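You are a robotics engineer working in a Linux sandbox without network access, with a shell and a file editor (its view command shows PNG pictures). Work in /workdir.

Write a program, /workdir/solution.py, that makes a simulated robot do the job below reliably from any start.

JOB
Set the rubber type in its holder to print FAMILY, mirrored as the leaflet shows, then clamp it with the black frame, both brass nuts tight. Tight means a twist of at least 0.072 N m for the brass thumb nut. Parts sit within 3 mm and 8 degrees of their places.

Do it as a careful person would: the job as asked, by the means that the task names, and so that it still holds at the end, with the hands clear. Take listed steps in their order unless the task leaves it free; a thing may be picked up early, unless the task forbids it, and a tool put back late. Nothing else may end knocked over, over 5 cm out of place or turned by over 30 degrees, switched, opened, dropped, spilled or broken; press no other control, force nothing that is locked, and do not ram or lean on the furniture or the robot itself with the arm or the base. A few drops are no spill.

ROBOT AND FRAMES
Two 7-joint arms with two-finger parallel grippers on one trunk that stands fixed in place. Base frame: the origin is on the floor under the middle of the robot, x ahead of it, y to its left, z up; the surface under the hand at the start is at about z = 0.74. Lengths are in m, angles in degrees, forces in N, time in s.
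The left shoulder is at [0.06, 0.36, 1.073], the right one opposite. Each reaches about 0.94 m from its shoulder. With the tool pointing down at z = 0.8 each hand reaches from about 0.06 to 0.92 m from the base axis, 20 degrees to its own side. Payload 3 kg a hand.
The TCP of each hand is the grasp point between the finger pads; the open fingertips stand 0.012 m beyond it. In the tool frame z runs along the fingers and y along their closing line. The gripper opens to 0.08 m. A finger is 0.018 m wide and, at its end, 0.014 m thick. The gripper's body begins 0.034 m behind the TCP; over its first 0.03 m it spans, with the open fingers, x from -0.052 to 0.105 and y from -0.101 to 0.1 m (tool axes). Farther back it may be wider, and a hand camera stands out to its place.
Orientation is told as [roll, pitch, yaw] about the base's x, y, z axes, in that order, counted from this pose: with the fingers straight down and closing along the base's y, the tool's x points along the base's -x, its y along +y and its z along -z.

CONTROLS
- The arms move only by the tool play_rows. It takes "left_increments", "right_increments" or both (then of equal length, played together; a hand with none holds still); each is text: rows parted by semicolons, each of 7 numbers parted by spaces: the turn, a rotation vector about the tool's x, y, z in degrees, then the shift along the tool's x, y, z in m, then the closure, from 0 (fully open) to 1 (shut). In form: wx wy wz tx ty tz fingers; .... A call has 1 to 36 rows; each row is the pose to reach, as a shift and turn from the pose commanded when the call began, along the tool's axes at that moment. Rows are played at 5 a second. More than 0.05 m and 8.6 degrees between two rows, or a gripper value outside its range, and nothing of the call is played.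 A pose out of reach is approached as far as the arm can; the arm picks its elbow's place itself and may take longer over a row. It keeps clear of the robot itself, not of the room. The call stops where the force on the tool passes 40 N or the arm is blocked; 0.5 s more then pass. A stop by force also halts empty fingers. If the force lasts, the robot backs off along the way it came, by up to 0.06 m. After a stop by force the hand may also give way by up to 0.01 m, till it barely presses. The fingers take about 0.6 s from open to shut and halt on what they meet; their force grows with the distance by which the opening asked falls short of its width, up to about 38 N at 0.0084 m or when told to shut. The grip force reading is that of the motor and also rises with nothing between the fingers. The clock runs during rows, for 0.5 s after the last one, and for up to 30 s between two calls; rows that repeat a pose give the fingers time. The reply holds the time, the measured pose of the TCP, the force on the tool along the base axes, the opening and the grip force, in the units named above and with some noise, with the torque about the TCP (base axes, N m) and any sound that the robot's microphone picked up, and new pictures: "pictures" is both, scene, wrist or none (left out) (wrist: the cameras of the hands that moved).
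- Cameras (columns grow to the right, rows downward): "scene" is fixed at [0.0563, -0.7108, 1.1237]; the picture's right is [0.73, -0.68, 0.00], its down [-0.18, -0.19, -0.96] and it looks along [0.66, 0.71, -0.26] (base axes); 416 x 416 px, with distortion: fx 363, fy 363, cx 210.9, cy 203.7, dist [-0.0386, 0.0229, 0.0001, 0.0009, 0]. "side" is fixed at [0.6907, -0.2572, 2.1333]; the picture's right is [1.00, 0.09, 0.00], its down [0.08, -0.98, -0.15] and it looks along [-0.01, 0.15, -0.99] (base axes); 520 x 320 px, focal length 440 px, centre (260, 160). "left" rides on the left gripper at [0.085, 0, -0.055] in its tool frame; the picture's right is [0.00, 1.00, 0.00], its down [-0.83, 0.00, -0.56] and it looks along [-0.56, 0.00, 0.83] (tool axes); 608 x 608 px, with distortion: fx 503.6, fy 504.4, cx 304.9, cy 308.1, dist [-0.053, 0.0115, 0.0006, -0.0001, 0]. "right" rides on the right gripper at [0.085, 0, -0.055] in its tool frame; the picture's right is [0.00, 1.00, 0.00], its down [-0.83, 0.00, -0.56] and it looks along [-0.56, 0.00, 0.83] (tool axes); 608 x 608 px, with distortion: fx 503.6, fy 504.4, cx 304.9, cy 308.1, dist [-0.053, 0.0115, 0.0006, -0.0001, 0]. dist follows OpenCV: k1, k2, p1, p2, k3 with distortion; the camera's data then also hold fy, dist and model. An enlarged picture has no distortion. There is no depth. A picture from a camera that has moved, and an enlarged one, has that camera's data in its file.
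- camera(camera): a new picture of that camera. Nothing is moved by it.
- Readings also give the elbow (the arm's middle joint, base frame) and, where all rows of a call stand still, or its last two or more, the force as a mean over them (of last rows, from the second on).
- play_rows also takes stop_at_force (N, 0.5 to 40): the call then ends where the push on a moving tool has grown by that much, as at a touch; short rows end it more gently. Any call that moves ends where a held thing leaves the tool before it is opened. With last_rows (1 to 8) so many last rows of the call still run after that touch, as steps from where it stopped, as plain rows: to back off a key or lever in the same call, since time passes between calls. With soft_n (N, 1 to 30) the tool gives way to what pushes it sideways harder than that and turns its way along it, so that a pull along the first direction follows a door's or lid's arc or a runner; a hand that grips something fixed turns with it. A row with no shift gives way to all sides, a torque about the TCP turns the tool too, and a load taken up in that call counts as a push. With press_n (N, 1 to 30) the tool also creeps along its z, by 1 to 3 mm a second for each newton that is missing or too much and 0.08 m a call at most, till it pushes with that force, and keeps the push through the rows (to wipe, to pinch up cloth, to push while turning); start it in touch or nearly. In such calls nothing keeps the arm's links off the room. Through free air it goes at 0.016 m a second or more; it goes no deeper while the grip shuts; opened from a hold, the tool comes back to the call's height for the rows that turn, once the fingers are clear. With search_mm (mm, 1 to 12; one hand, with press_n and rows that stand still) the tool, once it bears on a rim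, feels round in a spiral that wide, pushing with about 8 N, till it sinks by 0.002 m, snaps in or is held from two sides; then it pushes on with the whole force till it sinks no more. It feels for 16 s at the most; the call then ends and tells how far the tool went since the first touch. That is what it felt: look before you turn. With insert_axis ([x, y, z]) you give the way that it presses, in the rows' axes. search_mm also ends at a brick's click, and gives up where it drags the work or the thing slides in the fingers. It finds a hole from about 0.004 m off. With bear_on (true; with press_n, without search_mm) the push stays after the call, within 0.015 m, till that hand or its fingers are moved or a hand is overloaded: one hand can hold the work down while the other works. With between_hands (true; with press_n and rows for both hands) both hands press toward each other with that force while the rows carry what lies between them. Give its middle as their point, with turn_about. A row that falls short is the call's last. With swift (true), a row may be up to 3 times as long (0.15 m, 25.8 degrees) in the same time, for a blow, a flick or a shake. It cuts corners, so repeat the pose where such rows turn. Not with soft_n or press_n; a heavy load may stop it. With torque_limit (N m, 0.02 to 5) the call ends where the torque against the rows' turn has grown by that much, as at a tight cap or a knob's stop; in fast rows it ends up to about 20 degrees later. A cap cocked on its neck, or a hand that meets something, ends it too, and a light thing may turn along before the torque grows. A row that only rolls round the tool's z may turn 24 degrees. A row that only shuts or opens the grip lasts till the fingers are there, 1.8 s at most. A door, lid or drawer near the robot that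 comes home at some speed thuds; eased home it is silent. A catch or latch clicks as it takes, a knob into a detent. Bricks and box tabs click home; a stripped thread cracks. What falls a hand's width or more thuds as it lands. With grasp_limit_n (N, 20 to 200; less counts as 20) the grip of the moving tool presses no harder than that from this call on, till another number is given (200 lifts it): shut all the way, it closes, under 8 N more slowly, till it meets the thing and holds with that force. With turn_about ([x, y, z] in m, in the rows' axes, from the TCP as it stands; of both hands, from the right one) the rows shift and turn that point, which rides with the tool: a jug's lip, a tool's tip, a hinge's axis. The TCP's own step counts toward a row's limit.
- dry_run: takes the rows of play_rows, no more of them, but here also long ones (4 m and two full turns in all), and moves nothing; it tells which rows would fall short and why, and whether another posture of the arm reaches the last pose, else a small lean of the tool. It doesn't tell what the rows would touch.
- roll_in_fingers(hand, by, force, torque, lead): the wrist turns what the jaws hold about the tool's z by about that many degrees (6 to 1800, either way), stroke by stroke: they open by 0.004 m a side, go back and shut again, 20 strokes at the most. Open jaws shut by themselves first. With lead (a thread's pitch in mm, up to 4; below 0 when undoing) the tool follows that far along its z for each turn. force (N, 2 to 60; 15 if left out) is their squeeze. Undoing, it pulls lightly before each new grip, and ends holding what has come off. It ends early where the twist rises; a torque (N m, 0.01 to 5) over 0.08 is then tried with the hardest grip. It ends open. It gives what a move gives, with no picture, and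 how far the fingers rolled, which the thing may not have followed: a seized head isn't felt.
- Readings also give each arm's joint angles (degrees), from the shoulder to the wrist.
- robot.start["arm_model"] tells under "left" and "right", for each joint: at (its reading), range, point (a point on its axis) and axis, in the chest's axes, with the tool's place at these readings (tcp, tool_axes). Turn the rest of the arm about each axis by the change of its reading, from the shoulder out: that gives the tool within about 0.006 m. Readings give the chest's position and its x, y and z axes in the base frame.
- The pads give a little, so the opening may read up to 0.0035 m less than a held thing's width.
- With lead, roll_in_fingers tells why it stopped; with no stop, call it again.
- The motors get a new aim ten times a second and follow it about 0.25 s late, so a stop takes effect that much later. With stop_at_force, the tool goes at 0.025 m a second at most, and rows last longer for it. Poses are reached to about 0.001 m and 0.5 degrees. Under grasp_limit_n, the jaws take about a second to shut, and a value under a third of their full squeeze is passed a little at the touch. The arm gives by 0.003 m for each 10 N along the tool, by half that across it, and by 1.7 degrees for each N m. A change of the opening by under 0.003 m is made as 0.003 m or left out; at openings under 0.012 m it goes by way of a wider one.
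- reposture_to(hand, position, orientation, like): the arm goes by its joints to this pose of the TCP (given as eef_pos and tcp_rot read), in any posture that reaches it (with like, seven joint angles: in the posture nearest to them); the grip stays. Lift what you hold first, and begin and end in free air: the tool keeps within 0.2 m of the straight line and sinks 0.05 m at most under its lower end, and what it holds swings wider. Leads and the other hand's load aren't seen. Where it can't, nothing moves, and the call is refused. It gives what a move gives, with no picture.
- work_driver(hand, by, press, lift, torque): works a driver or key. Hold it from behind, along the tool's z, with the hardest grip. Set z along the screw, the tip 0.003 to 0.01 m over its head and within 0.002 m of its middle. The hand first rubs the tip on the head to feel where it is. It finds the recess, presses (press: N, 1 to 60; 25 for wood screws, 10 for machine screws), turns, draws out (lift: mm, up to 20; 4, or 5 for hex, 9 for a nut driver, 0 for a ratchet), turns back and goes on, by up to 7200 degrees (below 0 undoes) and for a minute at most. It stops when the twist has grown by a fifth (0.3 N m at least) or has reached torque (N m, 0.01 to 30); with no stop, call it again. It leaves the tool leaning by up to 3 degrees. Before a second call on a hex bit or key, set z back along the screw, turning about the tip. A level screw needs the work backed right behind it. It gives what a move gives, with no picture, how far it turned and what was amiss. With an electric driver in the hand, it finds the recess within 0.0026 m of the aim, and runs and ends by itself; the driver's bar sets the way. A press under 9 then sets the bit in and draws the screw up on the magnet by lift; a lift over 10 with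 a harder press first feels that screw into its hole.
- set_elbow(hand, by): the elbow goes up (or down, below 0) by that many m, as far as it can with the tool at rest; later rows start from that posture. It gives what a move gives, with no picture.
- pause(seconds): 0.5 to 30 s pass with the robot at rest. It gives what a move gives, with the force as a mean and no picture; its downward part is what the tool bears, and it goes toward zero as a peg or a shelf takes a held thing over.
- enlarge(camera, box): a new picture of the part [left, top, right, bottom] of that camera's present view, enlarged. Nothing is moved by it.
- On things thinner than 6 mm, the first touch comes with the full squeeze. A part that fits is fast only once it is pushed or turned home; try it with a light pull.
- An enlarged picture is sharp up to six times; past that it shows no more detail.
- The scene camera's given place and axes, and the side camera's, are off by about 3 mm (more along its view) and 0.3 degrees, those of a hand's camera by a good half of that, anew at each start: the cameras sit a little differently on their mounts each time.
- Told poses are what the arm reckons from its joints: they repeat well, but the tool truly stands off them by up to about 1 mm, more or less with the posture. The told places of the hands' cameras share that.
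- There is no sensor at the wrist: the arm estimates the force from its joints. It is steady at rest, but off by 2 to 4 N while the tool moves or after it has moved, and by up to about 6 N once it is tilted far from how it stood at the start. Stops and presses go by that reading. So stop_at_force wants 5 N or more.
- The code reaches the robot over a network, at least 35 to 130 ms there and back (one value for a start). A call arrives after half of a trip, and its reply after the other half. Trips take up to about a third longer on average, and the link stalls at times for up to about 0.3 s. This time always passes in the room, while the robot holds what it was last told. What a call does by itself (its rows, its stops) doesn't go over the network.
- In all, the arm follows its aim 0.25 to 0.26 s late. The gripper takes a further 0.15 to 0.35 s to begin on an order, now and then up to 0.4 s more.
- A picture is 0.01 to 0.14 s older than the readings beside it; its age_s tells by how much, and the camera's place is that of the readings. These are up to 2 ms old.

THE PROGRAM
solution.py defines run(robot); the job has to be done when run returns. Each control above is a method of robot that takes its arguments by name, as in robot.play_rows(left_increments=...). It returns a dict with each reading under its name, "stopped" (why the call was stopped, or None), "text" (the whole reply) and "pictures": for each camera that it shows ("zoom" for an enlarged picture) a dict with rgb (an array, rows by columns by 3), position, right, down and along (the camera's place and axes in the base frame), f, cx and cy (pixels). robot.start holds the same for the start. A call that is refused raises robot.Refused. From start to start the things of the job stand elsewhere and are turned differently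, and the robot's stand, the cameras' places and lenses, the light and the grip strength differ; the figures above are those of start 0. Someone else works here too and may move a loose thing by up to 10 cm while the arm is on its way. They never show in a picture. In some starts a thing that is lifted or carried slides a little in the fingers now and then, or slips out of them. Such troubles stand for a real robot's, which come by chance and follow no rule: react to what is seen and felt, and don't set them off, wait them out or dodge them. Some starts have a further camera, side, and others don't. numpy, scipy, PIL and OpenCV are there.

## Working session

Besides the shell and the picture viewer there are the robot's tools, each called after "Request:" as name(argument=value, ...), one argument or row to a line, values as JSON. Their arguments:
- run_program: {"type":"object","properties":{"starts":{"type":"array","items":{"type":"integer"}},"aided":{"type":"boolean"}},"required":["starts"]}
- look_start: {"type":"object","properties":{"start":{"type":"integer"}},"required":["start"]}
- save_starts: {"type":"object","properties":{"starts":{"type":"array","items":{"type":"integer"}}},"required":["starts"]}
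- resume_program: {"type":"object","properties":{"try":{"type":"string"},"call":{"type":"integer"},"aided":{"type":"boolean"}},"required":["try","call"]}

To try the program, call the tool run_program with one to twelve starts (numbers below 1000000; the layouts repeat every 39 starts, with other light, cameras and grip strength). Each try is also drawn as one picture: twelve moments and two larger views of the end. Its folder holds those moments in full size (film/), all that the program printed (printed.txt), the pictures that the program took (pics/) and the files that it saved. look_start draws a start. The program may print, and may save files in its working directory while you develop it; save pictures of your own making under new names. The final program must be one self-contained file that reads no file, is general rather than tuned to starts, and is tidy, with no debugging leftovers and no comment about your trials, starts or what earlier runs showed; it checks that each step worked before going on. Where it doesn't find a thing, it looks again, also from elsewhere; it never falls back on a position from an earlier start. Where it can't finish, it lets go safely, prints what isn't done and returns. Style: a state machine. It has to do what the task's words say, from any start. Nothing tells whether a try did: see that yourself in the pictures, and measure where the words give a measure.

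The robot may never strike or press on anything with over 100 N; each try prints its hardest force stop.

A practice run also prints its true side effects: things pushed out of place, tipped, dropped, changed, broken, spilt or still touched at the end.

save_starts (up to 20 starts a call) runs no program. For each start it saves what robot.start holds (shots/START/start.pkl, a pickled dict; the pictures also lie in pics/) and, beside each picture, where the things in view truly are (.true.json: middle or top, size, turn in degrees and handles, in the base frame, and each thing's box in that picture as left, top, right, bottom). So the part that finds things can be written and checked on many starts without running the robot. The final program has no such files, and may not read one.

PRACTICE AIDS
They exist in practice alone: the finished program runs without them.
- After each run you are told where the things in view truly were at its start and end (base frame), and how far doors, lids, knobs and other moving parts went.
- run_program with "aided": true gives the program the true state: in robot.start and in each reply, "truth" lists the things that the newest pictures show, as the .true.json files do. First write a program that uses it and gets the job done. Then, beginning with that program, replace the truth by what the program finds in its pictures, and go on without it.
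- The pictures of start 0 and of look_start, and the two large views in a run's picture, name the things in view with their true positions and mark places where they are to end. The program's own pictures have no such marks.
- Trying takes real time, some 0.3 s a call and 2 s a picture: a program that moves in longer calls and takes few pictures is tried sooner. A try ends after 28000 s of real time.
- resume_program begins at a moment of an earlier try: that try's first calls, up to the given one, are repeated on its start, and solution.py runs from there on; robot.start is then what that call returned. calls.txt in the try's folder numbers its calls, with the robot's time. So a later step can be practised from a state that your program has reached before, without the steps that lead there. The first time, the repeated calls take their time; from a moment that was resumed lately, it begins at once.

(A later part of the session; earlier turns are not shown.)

```bash
cd /workdir && cat src/c_shapes.py src/d_vision.py
```

```text
# ---------------------------------------------------------------- shapes (in mm, the origin in the middle of the foot)

def edge(a, b, face1, face2, fillet=0.0, weight=1.0, crease=0.6, pitch=3.0):
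    """Points along the edge between two faces: place, direction, both normals, fillet and weights."""
    a, b, face1, face2 = np.array([a, b, face1, face2], float)
    length = np.linalg.norm(b - a)
    count = max(2, round(length / pitch))
    inset = min(1.2 / length, 0.25)
    places = a + np.linspace(inset, 1 - inset, count)[:, None] * (b - a) - fillet * (face1 + face2)
    rest = [*unit(b - a), *face1, *face2, fillet * MM, weight, weight * crease]
    return np.c_[places * MM, np.tile(rest, (count, 1))]


def rim(corners, z, facing, **options):
    """The edges of a level polygon; its walls face to the right of the way round."""
    corners = [np.array([x, y, z], float) for x, y in corners]
    return [edge(a, b, facing * Z, np.cross(unit(b - a), Z), **options)
            for a, b in zip(corners, corners[1:] + corners[:1])]


def rectangle(x, y, middle=0.0):
    return [(middle - x, -y), (middle + x, -y), (middle + x, y), (middle - x, y)]


def posts(x, y, low, high, middle=0.0, **options):
    return [edge([middle + i * x, j * y, low], [middle + i * x, j * y, high], i * X, j * Y, **options)
            for i in (1, -1) for j in (1, -1)]


def circle(radius, z, facing, flush=False, weight=1.0, count=28):
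    """The rim of a cylinder, or a circle that lies flush in a face."""
    around = np.arange(count) * math.tau / count
    out = np.c_[np.cos(around), np.sin(around), 0 * around]
    face = np.tile(facing * Z, (count, 1))
    return [np.c_[(radius * out + z * Z) * MM, np.cross(Z, out), face, face if flush else out,
                  np.tile([0, weight, weight if flush else 0.6 * weight], (count, 1))]]


def box(x, y, z):
    return np.array([x, y, z], float).T * MM


def corners_of(solids):
    return np.array([corner for solid in solids for corner in itertools.product(*solid.T)])


def pierces(points, eye, solid):
    """Whether the line from each point to the eye passes through a box."""
    ray = eye - points
    ray = np.where(abs(ray) < 1e-9, 1e-9, ray)
    a, b = (solid[0] - points) / ray, (solid[1] - points) / ray
    enter, leave = np.minimum(a, b).max(-1), np.maximum(a, b).min(-1)
    return (leave > enter) & (leave > 0) & (enter < 1)


class Shape:
    """The edges that a thing shows and the boxes that it fills."""

    def __init__(self, edges, solids, cores=(), corners=None):
        self.edges, self.solids, self.cores = np.vstack(edges), np.array(solids), cores
        self.corners = corners_of(solids) if corners is None else corners
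        self.middle = (self.corners.min(0) + self.corners.max(0)) / 2
        self.radius = np.linalg.norm(self.corners - self.middle, axis=1).max()

    def outline(self, eye):
        """Place, direction and weight of the edge points that show from a point in the shape's own frame."""
        axis, along, face1, face2, (fillet, weight, crease) = (*np.split(self.edges[:, :12], 4, 1), self.edges[:, 12:].T)
        sight = unit(eye - axis)
        seen1, seen2 = (sight * face1).sum(1), (sight * face2).sum(1)
        both = (seen1 > 0) & (seen2 > 0)
        outward = unit(np.cross(along, sight))
        outward *= np.sign((outward * (face1 + face2)).sum(1))[:, None]
        outward[both] = unit(face1 + face2)[both]
        points = axis + fillet[:, None] * outward
        weight = np.where(both, crease * (np.minimum(seen1, seen2) > 0.08), weight)
        shows = (np.maximum(seen1, seen2) > 0.12) & (weight > 0)
        for core in self.cores:
            shows &= ~pierces(points, eye, core)
        return points[shows], along[shows], weight[shows]


WORD = 'FAMILY'
LETTERS = {
    'F': [(-7.1, 3.9), (0.8, 3.9), (0.8, 2.3), (-6, 2.3), (-6, -3.2), (0.8, -3.2), (0.8, -9.6), (7.1, -9.6),
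          (7.1, 9.6), (-7.1, 9.6)],
    'A': [(-8.8, -9.6), (-2.8, -9.6), (-2, -7.2), (2, -7.2), (2.8, -9.6), (8.8, -9.6), (3.1, 9.6), (-3.1, 9.6)],
    'M': [(-9.3, -9.6), (-3.7, -9.6), (-3.7, -2), (-2.3, -9.6), (2.3, -9.6), (3.7, -2), (3.7, -9.6), (9.3, -9.6),
          (9.3, 9.6), (1.85, 9.6), (0, 1.8), (-1.85, 9.6), (-9.3, 9.6)],
    'I': rectangle(3.15, 9.6),
    'L': [(0.8, -3.5), (-7.1, -3.5), (-7.1, -9.6), (7.1, -9.6), (7.1, 9.6), (0.8, 9.6)],
    'Y': [(-3, -2.2), (-3, -9.6), (3, -9.6), (3, -2.2), (9, 9.6), (2.3, 9.6), (0, 5), (-2.3, 9.6), (-9, 9.6)],
}
PITCH, POCKET_DEPTH, STUD_X, STUD_HEIGHT = 26 * MM, 6 * MM, 112 * MM, 15 * MM
HOLDER_HEIGHT, BOARD_HEIGHT, FLANGE_HEIGHT, FRAME_HEIGHT = 16 * MM, 9 * MM, 6.5 * MM, 7.5 * MM
SLOPE = pose(turn(X, 60), (0, 0, 5.7 * MM))


def type_shape(letter=None):
    """A piece of type: a flange, a body, a cream plate and, if it is known, the raised letter, its top toward y."""
    edges = rim(rectangle(10.2, 11.1), 28.9, 1, crease=1) + rim(rectangle(10.8, 12), 28.4, 1, fillet=0.7, crease=0)
    edges += posts(10.8, 12, 6.5, 28.4, fillet=0.7) + posts(10.9, 15.9, 0, 6.5, fillet=0.7)
    edges += rim(rectangle(10.9, 15.9), 0, -1, fillet=0.7) + rim(rectangle(10.9, 15.9), 6.5, 1, fillet=0.7)
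    if letter:
        edges += rim(LETTERS[letter], 31, 1, fillet=0.3, crease=0) + rim(LETTERS[letter], 29.2, -1)
    cores = [box((-10.1, 10.1), (-10.9, 10.9), (0.7, 28.7)), box((-10.2, 10.2), (-15.2, 15.2), (0.7, 5.8))]
    solids = [box((-10.8, 10.8), (-12, 12), (0, 31)), box((-10.9, 10.9), (-15.9, 15.9), (0, 6.5))]
    return Shape(edges, solids, cores)


def nut_shape(ring=True):
    """The thumb nut; only its top has a sunk ring."""
    edges = circle(10.75, 10.8, 1) + circle(10.6, 0, -1) + posts(10.95, 10.95, 0, 10.9, fillet=10.95, crease=0)
    edges += circle(2.9, 10, 1, flush=True, count=12) + circle(2.8, 0, -1, flush=True, count=12)
    if ring:
        edges += circle(6.8, 11, 1, flush=True, weight=0.4, count=20)
    rims = np.vstack(circle(10.9, 0, -1) + circle(10.9, 10.9, 1))[:, :3]
    return Shape(edges, [box((-10.9, 10.9), (-10.9, 10.9), (0, 10.9))], corners=rims)


def at_studs(edges):
    return [run + np.r_[x, np.zeros(14)] for run in edges for x in (STUD_X, -STUD_X)]


def frame_shape():
    edges = []
    for z, facing in ((7.5, 1), (0, -1)):
        for corners in (rectangle(126, 23), rectangle(77.2, 12.95)[::-1]):
            edges += rim(corners, z, facing, fillet=0.3, crease=0, pitch=5)
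    edges += at_studs(circle(3.05, 7.5, 1, flush=True, count=12))
    bars = [((-126, 126), (12.95, 23)), ((-126, 126), (-23, -12.95)), ((77.2, 126), (-23, 23)), ((-126, -77.2), (-23, 23))]
    solids = [box(x, y, (0, 7.5)) for x, y in bars]
    return Shape(edges, solids, [solid + np.array([[0.4], [-0.4]]) * MM for solid in solids])


def holder_shape():
    """The holder; its origin is in the middle of its top, and its x runs along the word."""
    edges = rim(rectangle(128, 28), 0, 1, fillet=0.5, crease=0.5, pitch=6)
    for pocket in range(6):
        edges += rim(rectangle(11.7, 16.7, (pocket - 2.5) * 26)[::-1], 0, 1, fillet=0.2, crease=0.5, pitch=6)
    edges += at_studs(circle(2.5, 15, 1, count=8) + posts(2.5, 2.5, 8.5, 15, fillet=2.5, crease=0))
    solids = [box((-134, 134), (-35, 35), (-16, -8)), box((-128, 128), (-28, 28), (-16, 0))]
    solids += [box((x - 2.5, x + 2.5), (-2.5, 2.5), (0, 15)) for x in (-112, 112)]
    return Shape(edges, solids)


def leaflet_shape():
    """The leaflet on its easel, with its lowest row of drawings; the origin is on the table under its front edge."""
    drawings = [[(58, 50), (192.4, 50), (192.4, 76), (58, 76)], [(-93, 62), (38, 47), (41, 74.5), (-91, 89.5)]]
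    lines = [pair for corners in drawings for pair in zip(corners, corners[1:] + corners[:1])]
    lines += [((x, 6), (x, 110)) for x in (-210.5, -101, 50.4, 210.5)] + [((-210, -1.5), (210, -1.5))]
    facing = SLOPE[:3, 2]
    edges = [edge(*carry(SLOPE, np.c_[line, (0, 0)] * MM) / MM, facing, facing, crease=1, pitch=8) for line in lines]
    return Shape(edges, [box((-212, 212), (0, 60), (0, 100))])


def pads_shape():
    """The edges of both finger pads that the hand's camera sees, with the gripper open."""
    runs = [[(9.0, 49.15, -6.3), (8.72, 49.32, 9.77), (7.04, 39.38, 10.88), (3.56, 39.38, 11.21)],
            [(-1.35, 39.45, 11.48), (-5.69, 39.22, 10.0), (-8.03, 39.56, 4.84)],
            [(-7.39, 39.44, 0.04), (-7.58, 39.6, -5.73), (-8.51, 47.92, -5.46)]]
    edges = [edge(np.multiply(a, mirror), np.multiply(b, mirror), X - Z, Z - X, pitch=1)
             for run in runs for a, b in zip(run, run[1:]) for mirror in ((1, 1, 1), (1, -1, 1))]
    return Shape(edges, [box((84, 86), (-1, 1), (-56, -54))])


PADS = pads_shape()
TYPE, NUT, PLAIN_NUT, FRAME, HOLDER = type_shape(), nut_shape(), nut_shape(False), frame_shape(), holder_shape()
LEAFLET = leaflet_shape()
TYPES = {letter: type_shape(letter) for letter in WORD}

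RING = Shape(circle(6.8, 10.9, 1, flush=True, count=40), NUT.solids)
GROUND = np.array([box((-2000, 2000), (-2000, 2000), (-125, -25)), box((-310, 310), (-100, 150), (-25, -16))])
EASEL = np.array([box((-215, 215), (-10, 305), (-150, 3))])


def hand_solids(opening):
    """The boxes that a hand fills, in its tool frame: the fingers with their way inward, then the rest with a margin."""
    half = opening / 2 / MM
    fingers = [box((-width, width), sorted((side * (half - 4), side * (half + thick))), z) for side in (1, -1)
               for width, thick, z in ((9, 14.5, (0, 12)), (9.5, 19, (-14, 0)), (11, 27, (-34, -14)))]
    rest = [box((-23, 23), (-103, 103), (-52, -32)), box((-34, 34), (-103, 103), (-107, -52)),
            box((-54, -28), (-19, 19), (-80, -41)), box((72, 112), (-14, 14), (-84, -46)),
            box((30, 100), (-14, 14), (-104, -72)), box((-47, 47), (-47, 47), (-260, -105)),
            box((-35, 35), (0, 93), (-153, -105))]
    return np.array(fingers + rest)


def clearance(poses, solids, obstacles):
    """For each pose, at least how far the boxes that ride on it keep from (pose, boxes) obstacles; below 0 if not clear."""
    middle, half = solids.mean(-2), (solids[..., 1, :] - solids[..., 0, :]) / 2
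    least = np.full(len(poses), 1.0)
    for frame, boxes in obstacles:
        local = inverse(frame) @ poses
        axes, size = local[:, :3, :3], (boxes[:, 1] - boxes[:, 0]) / 2
        line = (middle @ axes.transpose(0, 2, 1) + local[:, None, :3, 3])[:, :, None] - boxes.mean(1)
        theirs = abs(line) - size - (half @ abs(axes).transpose(0, 2, 1))[:, :, None]
        ours = abs(line @ axes[:, None]) - half[..., None, :] - (size @ abs(axes))[:, None]
        apart = [np.linalg.norm(gaps.clip(0), axis=-1) + gaps.max(-1).clip(None, 0) for gaps in (theirs, ours)]
        least = np.minimum(least, np.maximum(*apart).min((1, 2)))
    return least

# ---------------------------------------------------------------- seeing

class View:
    """An undistorted picture with the pose of its camera."""

    def __init__(self, picture, arm):
        self.focal = np.array([picture['f'], picture.get('fy', picture['f'])])
        self.centre = np.array([picture['cx'], picture['cy']]) - 0.5
        rgb = picture['rgb']
        if 'dist' in picture:
            lens = np.array([[self.focal[0], 0, self.centre[0]], [0, self.focal[1], self.centre[1]], [0, 0, 1]])
            rgb = cv2.undistort(rgb, lens, np.array(picture['dist']))
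        self.log = np.log(cv2.GaussianBlur(rgb.astype(np.float32), (0, 0), 0.9) + 12)
        self.grain = np.median(np.linalg.norm(self.log[:, 2::4] - self.log[:, :-2:4], axis=2)) / 2
        self.red = redness(self)
        self.tool = camera_pose(picture) @ inverse(MOUNT)
        self.pose = self.tool @ arm.mount
        half = arm.opening / 2 / MM
        self.screens = [(self.tool, [box((-12, 10.2), sorted((side * (half - 0.7), side * (half + 30))), (-40, 13))
                                     for side in (1, -1)])]

    @property
    def eye(self):
        return self.pose[:3, 3]

    def project(self, points):
        local = (points - self.eye) @ self.pose[:3, :3]
        return local[..., :2] / np.maximum(local[..., 2:], 1e-3) * self.focal + self.centre

    def sample(self, points, image=None):
        """The picture's values at a two-dimensional array of points."""
        pixels = self.project(points).astype(np.float32)
        return cv2.remap(self.log if image is None else image, pixels, None, cv2.INTER_LINEAR,
                         borderMode=cv2.BORDER_REPLICATE)

    def behind(self, screens):
        """The same view, with more (pose, boxes) screens than the fingers."""
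        view = copy.copy(self)
        view.screens = self.screens + screens
        return view

    def shows(self, points):
        """Whether points are in the picture and not behind a screen."""
        pixels = self.project(points)
        free = ((pixels > 8) & (pixels < np.array(self.log.shape[1::-1]) - 8)).all(-1)
        for frame, solids in self.screens:
            local, eye = carry(inverse(frame), points), carry(inverse(frame), self.eye)
            for solid in solids:
                free &= ~pierces(local, eye, solid)
        return free

    def outline(self, shape, placing):
        points, along, weight = shape.outline(carry(inverse(placing), self.eye))
        return carry(placing, points), along @ placing[:3, :3].T, weight

    def strength(self, slope):
        """How surely a change of colour for each pixel is an edge, from 0 to 1."""
        return np.clip((slope - 1.5 * self.grain - 0.002) / 0.025, 0, 1)

    def profiles(self, points, along, reach):
        """For each edge point: the direction across its edge, a pixel's size there, and the change of colour
        along that direction, in steps of half a pixel."""
        across = unit(np.cross(along, points - self.eye))
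        pixel = np.linalg.norm(points - self.eye, axis=1) / self.focal[0]
        count = int(max(reach / np.median(pixel), 1.5) * 2) + 3
        line = points[:, None] + np.outer(pixel, np.arange(-count, count + 1) / 2)[..., None] * across[:, None]
        colour = sum(self.sample(line + side * (pixel[:, None] * along)[:, None]) for side in (-2, 0, 2)) / 3
        return across, pixel, np.linalg.norm(colour[:, 4:] - colour[:, :-4], axis=2) / 2

    def edges_near(self, points, along, reach):
        """For each edge point: the direction across its edge, how far along that an edge lies, and its strength."""
        across, pixel, slope = self.profiles(points, along, reach)
        before, here, after = slope[:, :-2], slope[:, 1:-1], slope[:, 2:]
        count = here.shape[1] // 2
        peaks = (here >= before) & (here >= after)
        merit = peaks * np.sqrt(here) * np.exp(-np.linspace(-1, 1, 2 * count + 1) ** 2)
        best = np.arange(len(points)), merit.argmax(1)
        before, here, after = before[best], here[best], after[best]
        between = np.clip(0.5 * (before - after) / np.minimum(before - 2 * here + after, -1e-9), -1, 1)
        return across, (best[1] - count + between) / 2 * pixel, self.strength(here) * peaks[best], pixel

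    def best_shift(self, shape, placing, reach):
        """The shift across the line of sight that lays most of a shape's edges on edges of the picture."""
        points, along, weight = self.outline(shape, placing)
        free = self.shows(points)
        if free.sum() < 5:
            return np.zeros(3)
        across, pixel, slope = self.profiles(points[free], along[free], 1.5 * reach)
        shifts = level_grid(0, reach / 14, 14).reshape(-1, 3) @ swing(Z, points.mean(0) - self.eye).T
        steps = np.round(2 * shifts @ across.T / pixel).astype(int) + slope.shape[1] // 2
        votes = cv2.blur(np.sqrt(slope.clip(0, 0.1)), (5, 1))[np.arange(len(slope)), steps.clip(0, slope.shape[1] - 1)]
        return shifts[(votes @ weight[free]).argmax()]


def fit(shape, views, guess, reaches=(3, 2, 1.3, -4, 1, 0.7, 0.5), doubt=(20, 20, 20, 40, 40, 40), axes=np.eye(3)):
    """Moves a shape till its edges lie on those of the pictures; gives its pose and the share of edges that agree.

    Each round looks for edges so many mm to either side; a reach below 0 first tries all shifts that wide.
    The doubt tells how far off the guess may be: in mm along, and in degrees about, the given axes.
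    Several pictures need not agree exactly: each may see the shape a little shifted.
    """
    slack = np.tile((0.6, 0.6, 1.2) if len(views) > 1 else (0.001,) * 3, len(views))
    sights = [swing(Z, guess[:3, 3] - view.eye) for view in views]
    stiffness = np.diag(1 / np.r_[np.array(doubt[:3]) * MM, np.radians(doubt[3:]), slack * MM] ** 2)
    centre = pose(guess[:3, :3].T @ axes, shape.middle)
    placing, shifts, agreement = guess, np.zeros((len(views), 3)), 0.0
    for reach in np.array(reaches) * MM:
        found, whole = [], 0.0
        for index, view in enumerate(views):
            if reach < 0:
                shifts[index] = view.best_shift(shape, placing, -reach) @ sights[index]
            seen = shifted(placing, sights[index] @ shifts[index])
            points, along, weight = view.outline(shape, seen)
            free, whole = view.shows(points), whole + weight.sum()
            if free.sum() > 4:
                across, offset, strength, pixel = view.edges_near(points[free], along[free], reach if reach > 0 else 1.2 * MM)
                local, lever = across @ (placing @ centre)[:3, :3], carry(inverse(seen @ centre), points[free])
                own = np.kron(np.eye(len(views))[index], across @ sights[index])
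                found.append(np.c_[local, np.cross(lever, local), own, offset, strength, weight[free], pixel])
        if not found:
            return guess, 0.0
        found = np.vstack(found)
        jacobian, (offset, strength, weight, pixel) = found[:, :-4], found[:, -4:].T
        strayed = inverse(guess @ centre) @ placing @ centre
        strayed = np.r_[strayed[:3, 3], np.radians(turn_of(strayed[:3, :3])), shifts.ravel()]
        scale = np.maximum(max(reach, 0) / 3 or 0.4 * MM, pixel / 2)
        step = np.zeros(len(strayed))
        for _ in range(4):
            trust = weight * strength / (scale ** 2 + (offset - jacobian @ step) ** 2) / 4
            step = np.linalg.solve(jacobian.T @ (trust[:, None] * jacobian) + stiffness,
                                   jacobian.T @ (trust * offset) - stiffness @ strayed)
        placing = placing @ centre @ pose(Rotation.from_rotvec(step[3:6]).as_matrix(), step[:3]) @ inverse(centre)
        shifts += step[6:].reshape(-1, 3)
        miss = (offset - jacobian @ step) / np.maximum(0.4 * MM, pixel)
        agreement = (weight * strength * np.exp(-miss ** 2 / 2)).sum() / max(weight.sum(), whole / 4)
    return placing, agreement


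def level_grid(centre, cell, count):
    """Points on a level square, so many cells to each side of its centre; the first index runs along x."""
    steps = np.arange(-count, count + 1) * cell
    return centre + np.stack([*np.meshgrid(steps, steps, indexing='ij'), np.zeros((len(steps),) * 2)], -1)


def edge_maps(view, centre, cell, count, bins=12):
    """For each of some directions, where on a level plane the picture seems to have an edge that runs so."""
    grid = level_grid(centre, cell / 3, 3 * count + 1)
    flat = view.sample(grid)
    dx, dy = (cv2.Sobel(flat, cv2.CV_32F, *order) / 8 for order in ((0, 1), (1, 0)))
    xx, yy, xy = (cv2.GaussianBlur((a * b).sum(2), (0, 0), 1) for a, b in ((dx, dx), (dy, dy), (dx, dy)))
    pixel = np.linalg.norm(centre - view.eye) / view.focal[0]
    slope = np.sqrt(np.hypot(xx - yy, 2 * xy)) * min(1, 3 * pixel / cell) ** 0.5
    strength = view.strength(slope) * view.shows(grid)
    normal = np.arctan2(2 * xy, xx - yy) / 2
    maps = []
    for direction in np.arange(bins) * math.pi / bins:
        answer = (strength * np.sin(normal - direction) ** 12).astype(np.float32)
        answer = cv2.GaussianBlur(cv2.dilate(answer, np.ones((5, 5))), (0, 0), 2)[1::3, 1::3]
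        maps.append(answer - 0.6 * cv2.blur(answer, (9, 9)))
    return np.array(maps)


def sweep(shape, views, turns, centre, reach, cell, rises=(0.0,), keep=10):
    """Tries a shape in all given turns at all places around a centre; gives the poses that match best."""
    span = round(reach / cell)
    margin = round((1.5 * shape.radius + max(np.abs(rises))) / cell) + 1
    slack = round(max(np.abs(rises)) / cell) + 1
    size = 2 * (span + slack) + 1
    maps = [np.lib.stride_tricks.sliding_window_view(edge_maps(view, centre, cell, span + slack + margin), (size, size), (1, 2))
            for view in views]
    tries = []
    for rotation in turns:
        placing = pose(rotation, centre - rotation @ shape.middle)
        total = 0
        for view, windows in zip(views, maps):
            points, along, weight = view.outline(shape, placing)
            drop = (points - view.eye) / (view.eye[2] - points[:, 2:])
            cells = np.round((points + drop * (points[:, 2:] - centre[2]) - centre)[:, :2] / cell).astype(int)
            cells = cells.clip(-margin, margin) + margin
            along = along + drop * along[:, 2:]
            bins = np.round(np.arctan2(along[:, 1], along[:, 0]) / math.pi * len(windows)).astype(int) % len(windows)
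            score = np.tensordot(weight.astype(np.float32), windows[bins, cells[:, 0], cells[:, 1]], 1) - 0.12 * weight.sum()
            slant = (centre - view.eye)[:2] / (view.eye[2] - centre[2])
            starts = (slack + np.round(np.outer(rises, slant) / cell)).astype(int).clip(0, 2 * slack)
            total = total + np.array([score[i:i + 2 * span + 1, j:j + 2 * span + 1] for i, j in starts])
        k, i, j = np.unravel_index(total.argmax(), total.shape)
        tries.append((total[k, i, j], shifted(placing, [(i - span) * cell, (j - span) * cell, rises[k]])))
    tries.sort(key=lambda entry: -entry[0])
    return [placing for _, placing in tries[:keep]]



def best_fit(shape, views, guesses, **options):
    return max((fit(shape, views, guess, **options) for guess in guesses), key=lambda found: found[1])


def grown(solids, margin):
    return solids + np.array([[-margin], [margin]])


class Clutter:
    """Where on a level plane some pictures show edges that run in several directions, as those of small things do."""

    def __init__(self, views, grid):
        self.views, self.grid = views, grid
        self.free = [True] * len(views)
        self.edges = []
        for view in views:
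            red, green, blue = view.sample(grid).transpose(2, 0, 1)
            colour = np.dstack([0.6 * green, 1.5 * (red - green), 1.5 * (green - blue)])
            dx, dy = (cv2.Sobel(colour, cv2.CV_32F, *order) / 8 for order in ((0, 1), (1, 0)))
            xx, yy, xy = ((a * b).sum(2) for a, b in ((dx, dx), (dy, dy), (dx, dy)))
            weight = np.clip((np.sqrt(xx + yy) - 0.008) / 0.05, 0, 1)
            self.edges.append(np.dstack([xx + yy, xx - yy, 2 * xy]) * (weight / (xx + yy + 1e-9))[..., None])

    def hide(self, screens):
        """Leaves out what the pictures show of these things, be they over the plane or under it."""
        self.free = [free & view.behind(screens).shows(view.eye + 1.2 * (self.grid - view.eye))
                     for view, free in zip(self.views, self.free)]

    def scores(self):
        """How much each point of the grid looks like a small thing."""
        total = seen = 0
        for edges, free in zip(self.edges, self.free):
            free = cv2.erode(free.astype(np.float32), np.ones((3, 3)))
            mean = cv2.GaussianBlur(np.dstack([edges * free[..., None], free]), (0, 0), 6)
            total, seen = total + mean[..., 0] - np.hypot(mean[..., 1], mean[..., 2]), seen + mean[..., 3]
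        return total / (seen + 0.3)
```

```bash
cd /workdir && cat src/e_parts.py src/f_things.py
```

```text
def ring_of_ups(tilt, count):
    """Directions in a part's own frame that may point up, for half of the way round."""
    return [turn(Z, 180 * k / count) @ turn(Y, tilt) @ Z for k in range(count)]


def turns_for(ups, step):
    """All turns that bring one of these directions of a part up."""
    return [turn(Z, yaw) @ swing(up, Z) for up in ups for yaw in range(0, 180 if abs(up[2]) > 0.99 else 360, step)]


USUAL_TYPE_TURNS = turns_for([Z, X, turn(X, -101) @ Z], 8) + turns_for(ring_of_ups(17, 3) + ring_of_ups(31, 5), 12)
OTHER_TYPE_TURNS = turns_for([up for tilt in range(45, 180, 15) for up in ring_of_ups(tilt, round(11 * math.sin(math.radians(tilt))))] + [-Z], 15)
NUT_TURNS = [np.eye(3)] + [turn(Z, yaw) @ turn(Y, tilt) for tilt in (18, 36, 54, 72, 90) for yaw in range(0, 360, 15)]
HALF_TURN = pose(turn(Z, 180))


def redness(view):
    """Where a picture has the red of the letters, from 0 to 1."""
    red, green, blue = view.log.transpose(2, 0, 1)
    return np.clip((red - green - 0.45) / 0.2, 0, 1) * np.clip((0.55 - (green - blue) / np.maximum(red - green, 0.1)) / 0.2, 0, 1)


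def read_letter(views, placing):
    """The letter on a piece of type and the piece's pose with that letter upright; None where no letter is clear."""
    errors = dict.fromkeys([(letter, flip) for letter in WORD for flip in (1, -1) if (letter, flip) != ('I', -1)], 0.0)
    count = 0
    for view in views:
        seen, _ = fit(TYPE, [view], placing, (1.2, 0.7, 0.5), (1, 1, 1, 0.2, 0.2, 0.2))
        sight = unit(carry(inverse(seen), view.eye) - 31 * MM * Z)
        grid = carry(seen, level_grid(31 * MM * Z, 0.25 * MM, 46))
        red, light = view.sample(grid, view.red), view.sample(grid)[..., 0]
        if sight[2] < 0.35 or red.mean() < 0.1:
            continue
        count += 1
        face = red * np.clip((light - np.median(light[red > 0.3]) + 0.4) / 0.2, 0, 1)
        for letter, flip in errors:
            layers = []
            for depth in (0, 1, 2):
                corners = (flip * np.array(LETTERS[letter]) + depth * sight[:2] / sight[2])[:, ::-1] * 4 + 46
                layers.append(cv2.fillPoly(np.zeros_like(face), [np.round(corners * 16).astype(np.int32)], 1.0, shift=4))
            top, walls = cv2.erode(layers[0], np.ones((3, 3))), cv2.dilate(np.max(layers, 0), np.ones((3, 3)))
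            errors[letter, flip] += (top * (1 - face) + (1 - walls) * face).sum() / 16
    (letter, flip), rival = sorted(errors, key=errors.get)[:2]
    if not count or errors[letter, flip] > 50 * count or errors[rival] < 1.3 * errors[letter, flip] + 4 * count:
        return None, placing
    return letter, placing if flip > 0 else placing @ HALF_TURN


def ring_strength(views, placing):
    """How clearly the top of a nut in this pose shows the sunk ring; None if no picture shows that face."""
    strengths = []
    for view in views:
        if unit(view.eye - placing[:3, 3]) @ placing[:3, 2] > 0.3:
            seen, _ = fit(PLAIN_NUT, [view], placing, (0.7, 0.5), (1, 1, 1, 0.2, 0.2, 0.2))
            points, along, _ = view.outline(RING, seen)
            strengths.extend(view.edges_near(points, along, 0.5 * MM)[2][view.shows(points)])
    return np.mean(strengths) if strengths else None


# ---------------------------------------------------------------- the parts

PITCHES = (-27, -18, -9, 0, 12, 24, 35, 46)


class Part:
    """A loose thing of the job. A hold is its pose in the frame of the tool that grips it."""

    FACES = np.array([X, -X, Y, -Y, Z, -Z])
    SETTLES = 22

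    def __init__(self, placing):
        self.pose = placing
        self.home = None
        self.failed_grasps = []

    @property
    def centre(self):
        return carry(self.pose, self.shape.middle)

    def level(self, heights):
        """Takes the noise out of the pose of a part that rests on one of its faces, at one of these heights."""
        ups = self.UPS @ self.pose[:3, :3].T
        up = ups[ups[:, 2].argmax()]
        if angle(up, Z) < self.LEVEL:
            self.pose = turned_about(self.pose, swing(up, Z), self.shape.middle)
            rise = min(heights - carry(self.pose, self.shape.corners)[:, 2].min(), key=abs)
            self.pose = shifted(self.pose, Z * rise * (abs(rise) < 3 * MM))

    def squared(self, hold):
        """The hold once the pads have turned the nearest face onto themselves, and by how many degrees they do."""
        faces = self.FACES @ hold[:3, :3].T
        face = faces[faces[:, 1].argmax()]
        hold = turned_about(hold, swing(face, Y), self.shape.middle)
        return shifted(hold, -Y * carry(hold, self.shape.middle)[1]), angle(face, Y)

    def best_rest(self, hold):
        """How to put the part down from a hold so that it ends most nearly upright: a cost and the hand's pitch."""
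        ups = self.UPS @ hold[:3, :3].T
        pitch = np.arctan2(ups[:, 0], -ups[:, 2]).clip(*np.radians([PITCHES[0], PITCHES[-1]]))
        tilt = angle(ups, np.c_[np.sin(pitch), 0 * pitch, -np.cos(pitch)]) / self.SETTLES
        cost = 6 * np.round(angle(self.UPS, Z) / 90) + 2 * tilt ** 2 + 20 * (tilt > 1)
        return cost.min(), math.degrees(pitch[cost.argmin()])

    def grasps(self):
        """Tool poses to grip it at, square to its faces and all round, with the opening that each needs."""
        lines = {(yaw, 0) for yaw in range(0, 360, 10)}
        for x, y, z in self.FACES @ self.pose[:3, :3].T:
            if abs(z) < 0.7:
                lines |= {(round(math.degrees(math.atan2(-x, y))) % 360, round(share * math.degrees(math.asin(z))))
                          for share in (1, 0.5, 0)}
        for yaw, roll in lines:
            up = hand_turn(yaw, 0, roll).T @ self.pose[:3, 2]
            square = round(np.clip(math.degrees(math.atan2(-up[0], -up[2])), PITCHES[0], PITCHES[-1]))
            for pitch in {*PITCHES, square}:
                axes = hand_turn(yaw, pitch, roll)
                local = self.pose[:3, :3].T @ axes
                point = self.grip_point(local)
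                width = 2 * abs((self.shape.corners - point) @ local[:, 1]).max()
                yield pose(axes, carry(self.pose, point)), width + (4 if width > 31 * MM else 9) * MM

    def seats(self, homes):
        """For each free home, all the poses in the holder's frame in which the part fills it."""
        return [(home, home.pose @ pose(turn(Z, yaw))) for home in homes if home.name == self.name for yaw in self.yaws]


class Type(Part):
    UPS = np.array([Z, X, -X, turn(X, 101) @ Z, turn(X, -101) @ Z, -Z])
    LEVEL, DEPTH, ASKEW = 5, 7, 90
    STAGES, SEATED = (26, 15, 8.5, -1.5), 2

    def __init__(self, placing, letter):
        super().__init__(placing)
        self.name = letter

    @property
    def shape(self):
        return TYPES.get(self.name, TYPE)

    @property
    def yaws(self):
        return (0, 180) if self.name == 'I' else (0,)

    def grip_point(self, axes):
        """A point high enough for the pads to keep off the flange."""
        return Z * max(8.7 + 12 * abs(axes[2, 2]) + 9 * abs(axes[2, 0]), 18) * MM * (1 - 0.2 * axes[2, 1] ** 2)

    def suits(self, hold):
        x, _, z = inverse(hold)[:3, 3]
        return abs(hold[1, 1]) > 0.99 and angle(hold[:3, 2], -Z) < 13 and abs(x) < 5 * MM and 17 * MM < z < 32 * MM


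class Nut(Part):
    RIM = [turn(Z, yaw) @ X for yaw in range(0, 360, 15)]
    FACES = UPS = np.array([Z, -Z, *RIM])
    LEVEL, DEPTH, ASKEW = 7, 2, 90
    STAGES, SEATED = (26, 16, 9.5, 2), 5.6
    name, shape, yaws = 'nut', NUT, range(0, 360, 30)

    def grip_point(self, axes):
        return NUT.middle - 8 * MM * axes[:, 2]

    def squared(self, hold):
        """A nut has no flats: its own y is first set as near the closing line as can be."""
        return super().squared(hold @ pose(turn(Z, math.degrees(math.atan2(-hold[1, 0], hold[1, 1])))))

    def suits(self, hold):
        return angle(hold[:3, 2], -Z) < 5 and abs(hold[0, 3]) < 2.5 * MM and 11 * MM < hold[2, 3] < 20 * MM


class Frame(Part):
    UPS = np.array([Z])
    LEVEL, DEPTH, ASKEW = 2, 2, 25
    STAGES, SEATED = (35, 27, 17, -1.5), 2
    name, shape, yaws = 'frame', FRAME, (0, 180)

    def grasps(self):
        """Across its width, where the camera sees a hole, or by an end, with one finger in the window."""
        for yaw, pitch in itertools.product((0, 90, 180, 270), (-20, -10, 0, 10, 20)):
            axes = hand_turn(yaw, pitch)
            height = (1.3 + 12 * math.cos(math.radians(pitch)) + 9 * abs(math.sin(math.radians(pitch)))) * MM
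            aside = (height - 3 * MM) * axes[:, 2] / axes[2, 2] * (1, 1, 0)
            for along in (-101.6, 101.6) if yaw % 180 else (40 * np.sign(axes[0, 0]), 0):
                yield self.pose @ pose(axes, along * MM * X + height * Z + aside), 60 * MM

    def squared(self, hold):
        return hold, 0.0

    def suits(self, hold):
        return abs(hold[1, 1]) > 0.99 and angle(hold[:3, 2], -Z) < 6 and -60 * MM < hold[0, 3] < -28 * MM


Home = namedtuple('Home', 'name pose')
HOMES = [Home(letter, pose(place=((2.5 - index) * PITCH, 0, -POCKET_DEPTH))) for index, letter in enumerate(WORD)]
HOMES += [Home('frame', pose(place=(0, 0, FLANGE_HEIGHT - POCKET_DEPTH)))]
HOMES += [Home('nut', pose(place=(x, 0, FLANGE_HEIGHT - POCKET_DEPTH + FRAME_HEIGHT))) for x in (STUD_X, -STUD_X)]


def identify(views, spot, reach):
    """The nut or piece of type that close pictures show near a spot; None if they show neither."""
    rises = np.arange(-12, 12.1, 3) * MM
    guesses = sweep(PLAIN_NUT, views, NUT_TURNS, spot - 6 * MM * Z, reach, 1.2 * MM, rises, 5)
    nut, as_nut = best_fit(PLAIN_NUT, views, guesses)
    block, as_block = None, 0.0
    for turns in (USUAL_TYPE_TURNS, OTHER_TYPE_TURNS):
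        if as_nut < 0.8 and as_block < 0.72:
            guesses = sweep(TYPE, views, turns, spot, reach, 1.2 * MM, rises, 8)
            block, as_block = best_fit(TYPE, views, guesses + [block] * (block is not None))
    if max(as_nut, as_block) < 0.62:
        return None
    if as_block > as_nut:
        letter, block = read_letter(views, block)
        return Type(fit(TYPES.get(letter, TYPE), views, block, (1.3, 1, 0.7, 0.5))[0], letter)
    over = turned_about(nut, turn(nut[:3, 0], 180), NUT.middle)
    top, bottom = ring_strength(views, nut), ring_strength(views, over)
    evidence = (0 if top is None else top - 0.45) - (0 if bottom is None else bottom - 0.45)
    return Nut(nut if evidence >= 0 else over)


# ---------------------------------------------------------------- the bench and plans on it

Grasp = namedtuple('Grasp', 'cost arm pose opening')
HOVER = 45 * MM


class Bench:
    """What is known of the table and the things on it. The board's pose is that of the holder as first seen."""

    def __init__(self):
        self.board = self.holder = self.leaflet = None
        self.parts = []

    @property
    def table(self):
        return self.board[2, 3] - HOLDER_HEIGHT - BOARD_HEIGHT

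    def add(self, part):
        part.level(self.table + np.array([0, BOARD_HEIGHT]))
        self.parts.append(part)

    def missing(self):
        """The kinds of part of which too few are known."""
        return [kind for kind, count in ((Type, len(WORD)), (Frame, 1), (Nut, 2))
                if sum(isinstance(part, kind) for part in self.parts) < count]

    def free_homes(self):
        return [home for home in HOMES if not any(part.home is home for part in self.parts)]

    def part_solids(self, but=None, margin=0.0):
        return [(part.pose, grown(part.shape.solids, margin)) for part in self.parts if part is not but]

    def obstacles(self, but=None):
        """All that stands on the table and the board."""
        easel = [] if self.leaflet is None else [(self.leaflet @ SLOPE, EASEL)]
        return [(self.holder, HOLDER.solids)] + easel + self.part_solids(but)

    def route(self, arm, goal, part=None, hold=None):
        """Poses that lead a hand, and the part that it holds, to a goal: up, over all low things, and down."""
        if self.board is None:
            return arm.path([arm.pose, goal])[0]
        bodies = [(np.eye(4), hand_solids(arm.opening))] + ([(hold, part.shape.solids)] if part else [])
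        corners = np.vstack([carry(frame, corners_of(solids)) for frame, solids in bodies])
        routes = []
        for back, rise in itertools.product((0.25, 0.13, 0.06, -0.03), (0.06, 0.09, 0.14)):
            ends = [shifted(end, [min(0, self.board[0, 3] + back - end[0, 3]), 0,
                                  max(0, self.table + rise - carry(end, corners)[:, 2].min())]) for end in (arm.pose, goal)]
            up, over, down = arm.path([arm.pose, *ends, goal])
            poses = np.array([*ends, *over])
            room = min(min(clearance(poses @ frame, solids, self.obstacles(part)).min() for frame, solids in bodies),
                       min(carry(step, corners)[:, 2].min() for step in poses) - self.table - 0.045)
            routes.append((min(room, 8 * MM) - 4 * MM * (arm.chain.ease(poses[::2]).min() < 0), up + over + down))
            if routes[-1][0] == 8 * MM:
                break
        return max(routes, key=lambda route: route[0])[1]

    def best_seat(self, arm, part, hold):
        """The free home that an arm fills most easily from a hold, and the part's pose there; None if it can't."""
        seats = part.seats(self.free_homes()) if part.suits(hold) else []
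        if not seats:
            return None
        tools = self.holder @ np.array([seat for _, seat in seats]) @ inverse(hold)
        ease = np.minimum(arm.chain.ease(tools), arm.chain.ease([shifted(tool, HOVER * Z) for tool in tools]))
        wrist = arm.chain.solve(tools)[0][:, 6]
        return seats[(ease - abs(wrist) / 10).argmax()] if ease.max() > 8 else None

    def best_grasp(self, part, arms):
        """The grasp that is clear of all else, within reach, and leaves least to do before the part is home."""
        options, direct = [], {}
        for tool, opening in part.grasps():
            hold, skew = part.squared(inverse(tool) @ part.pose)
            cost = (skew / 10) ** 2 + (angle(tool[:3, 2], -Z) / 45) ** 2
            cost += sum(8 * (gap(tool, failed)[1] < 20) for failed in part.failed_grasps)
            detour = 5 + part.best_rest(hold)[0]
            for arm in arms:
                key = arm.side, *np.round(hold[:3, :3].ravel() * 4)
                if part.suits(hold) and key not in direct:
                    direct[key] = self.best_seat(arm, part, hold) is not None
                ahead = 0 if part.suits(hold) and direct[key] and skew < 8 else detour
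                options.append(Grasp(cost + ahead + 0.3 * (arm is not arms[0]), arm, tool, opening))
        options.sort(key=lambda grasp: grasp.cost)
        best = None
        while options and (best is None or options[0].cost < best.cost):
            batch, options = options[:150], options[150:]
            for arm in arms:
                for grasp in self.workable(part, [grasp for grasp in batch if grasp.arm is arm]):
                    best = grasp if best is None or grasp.cost < best.cost else best
        return best

    def workable(self, part, grasps):
        """Those of one arm's grasps that can be made, lifted clear of the ground, at a cost for what is tight."""
        if not grasps:
            return []
        tools = np.array([grasp.pose for grasp in grasps])
        solids = np.array([hand_solids(grasp.opening) for grasp in grasps])
        lift = np.zeros(len(grasps))
        for _ in range(8):
            low = clearance(tools, solids, [(self.board, GROUND)]) < 1.2 * MM
            tools[low, 2, 3] += MM
            lift += low
        way = [tools @ pose(place=-share * HOVER * Z) for share in (0, 0.3, 0.6, 1)]
        room = np.min([clearance(poses, solids, self.obstacles(part)) for poses in way], 0)
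        room[low | (clearance(way[1], solids, [(self.board, GROUND)]) < 1.2 * MM)] = -1
        free = np.flatnonzero(room > 1 * MM)
        if not len(free):
            return []
        chain = grasps[0].arm.chain
        ease = np.minimum(chain.ease(tools[free]), chain.ease(way[-1][free]))
        costs = 4 * (1 - room[free] / 7 / MM).clip(0) ** 2 + 4 * (1 - ease / 20).clip(0) ** 2
        costs += (lift[free] / part.DEPTH) ** 2
        return [grasps[index]._replace(cost=grasps[index].cost + cost, pose=tools[index])
                for index, cost, easy in zip(free, costs, ease > 4) if easy]

    def best_set_down(self, arm, part, hold):
        """The tool pose at which to let go of a part on the free table in front of the board."""
        pitch = part.best_rest(hold)[1]
        solids = hand_solids(min(arm.opening + 12 * MM, FULL_OPENING))
        corners = np.vstack([carry(hold, part.shape.corners), corners_of(grown(solids, 0.7 * MM))])
        tools, costs = [], []
        for yaw in range(0, 360, 15):
            axes = hand_turn(yaw, pitch)
            height = self.table - (corners @ axes[2]).min()
            askew = min(angle(axes @ hold[:3, 1], self.holder[:3, :3] @ turn(Z, way) @ Y) for way in part.yaws)
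            for back, aside in itertools.product((0.175, 0.24), (0, 0.07, -0.07, 0.14, -0.14)):
                place = np.array([self.board[0, 3] - back, self.board[1, 3] / 2 + aside, 0]) - axes @ carry(hold, part.shape.middle)
                tools.append(pose(axes, [*place[:2], height]))
                costs.append((askew / part.ASKEW) ** 2 + 5 * (back + abs(aside)))
        tools = np.array(tools)
        others = self.obstacles(part) + [(self.board, GROUND[1:])]
        room = np.minimum(clearance(tools, solids, others), clearance(tools @ hold, part.shape.solids, others) - 25 * MM)
        ease = arm.chain.ease(tools)
        costs = costs + 4 * (1 - room / 20 / MM).clip(0) ** 2 + 4 * (1 - ease / 25).clip(0) ** 2
        return tools[(costs + 100 * (room < 3 * MM) + 100 * (ease < 5)).argmin()]
```

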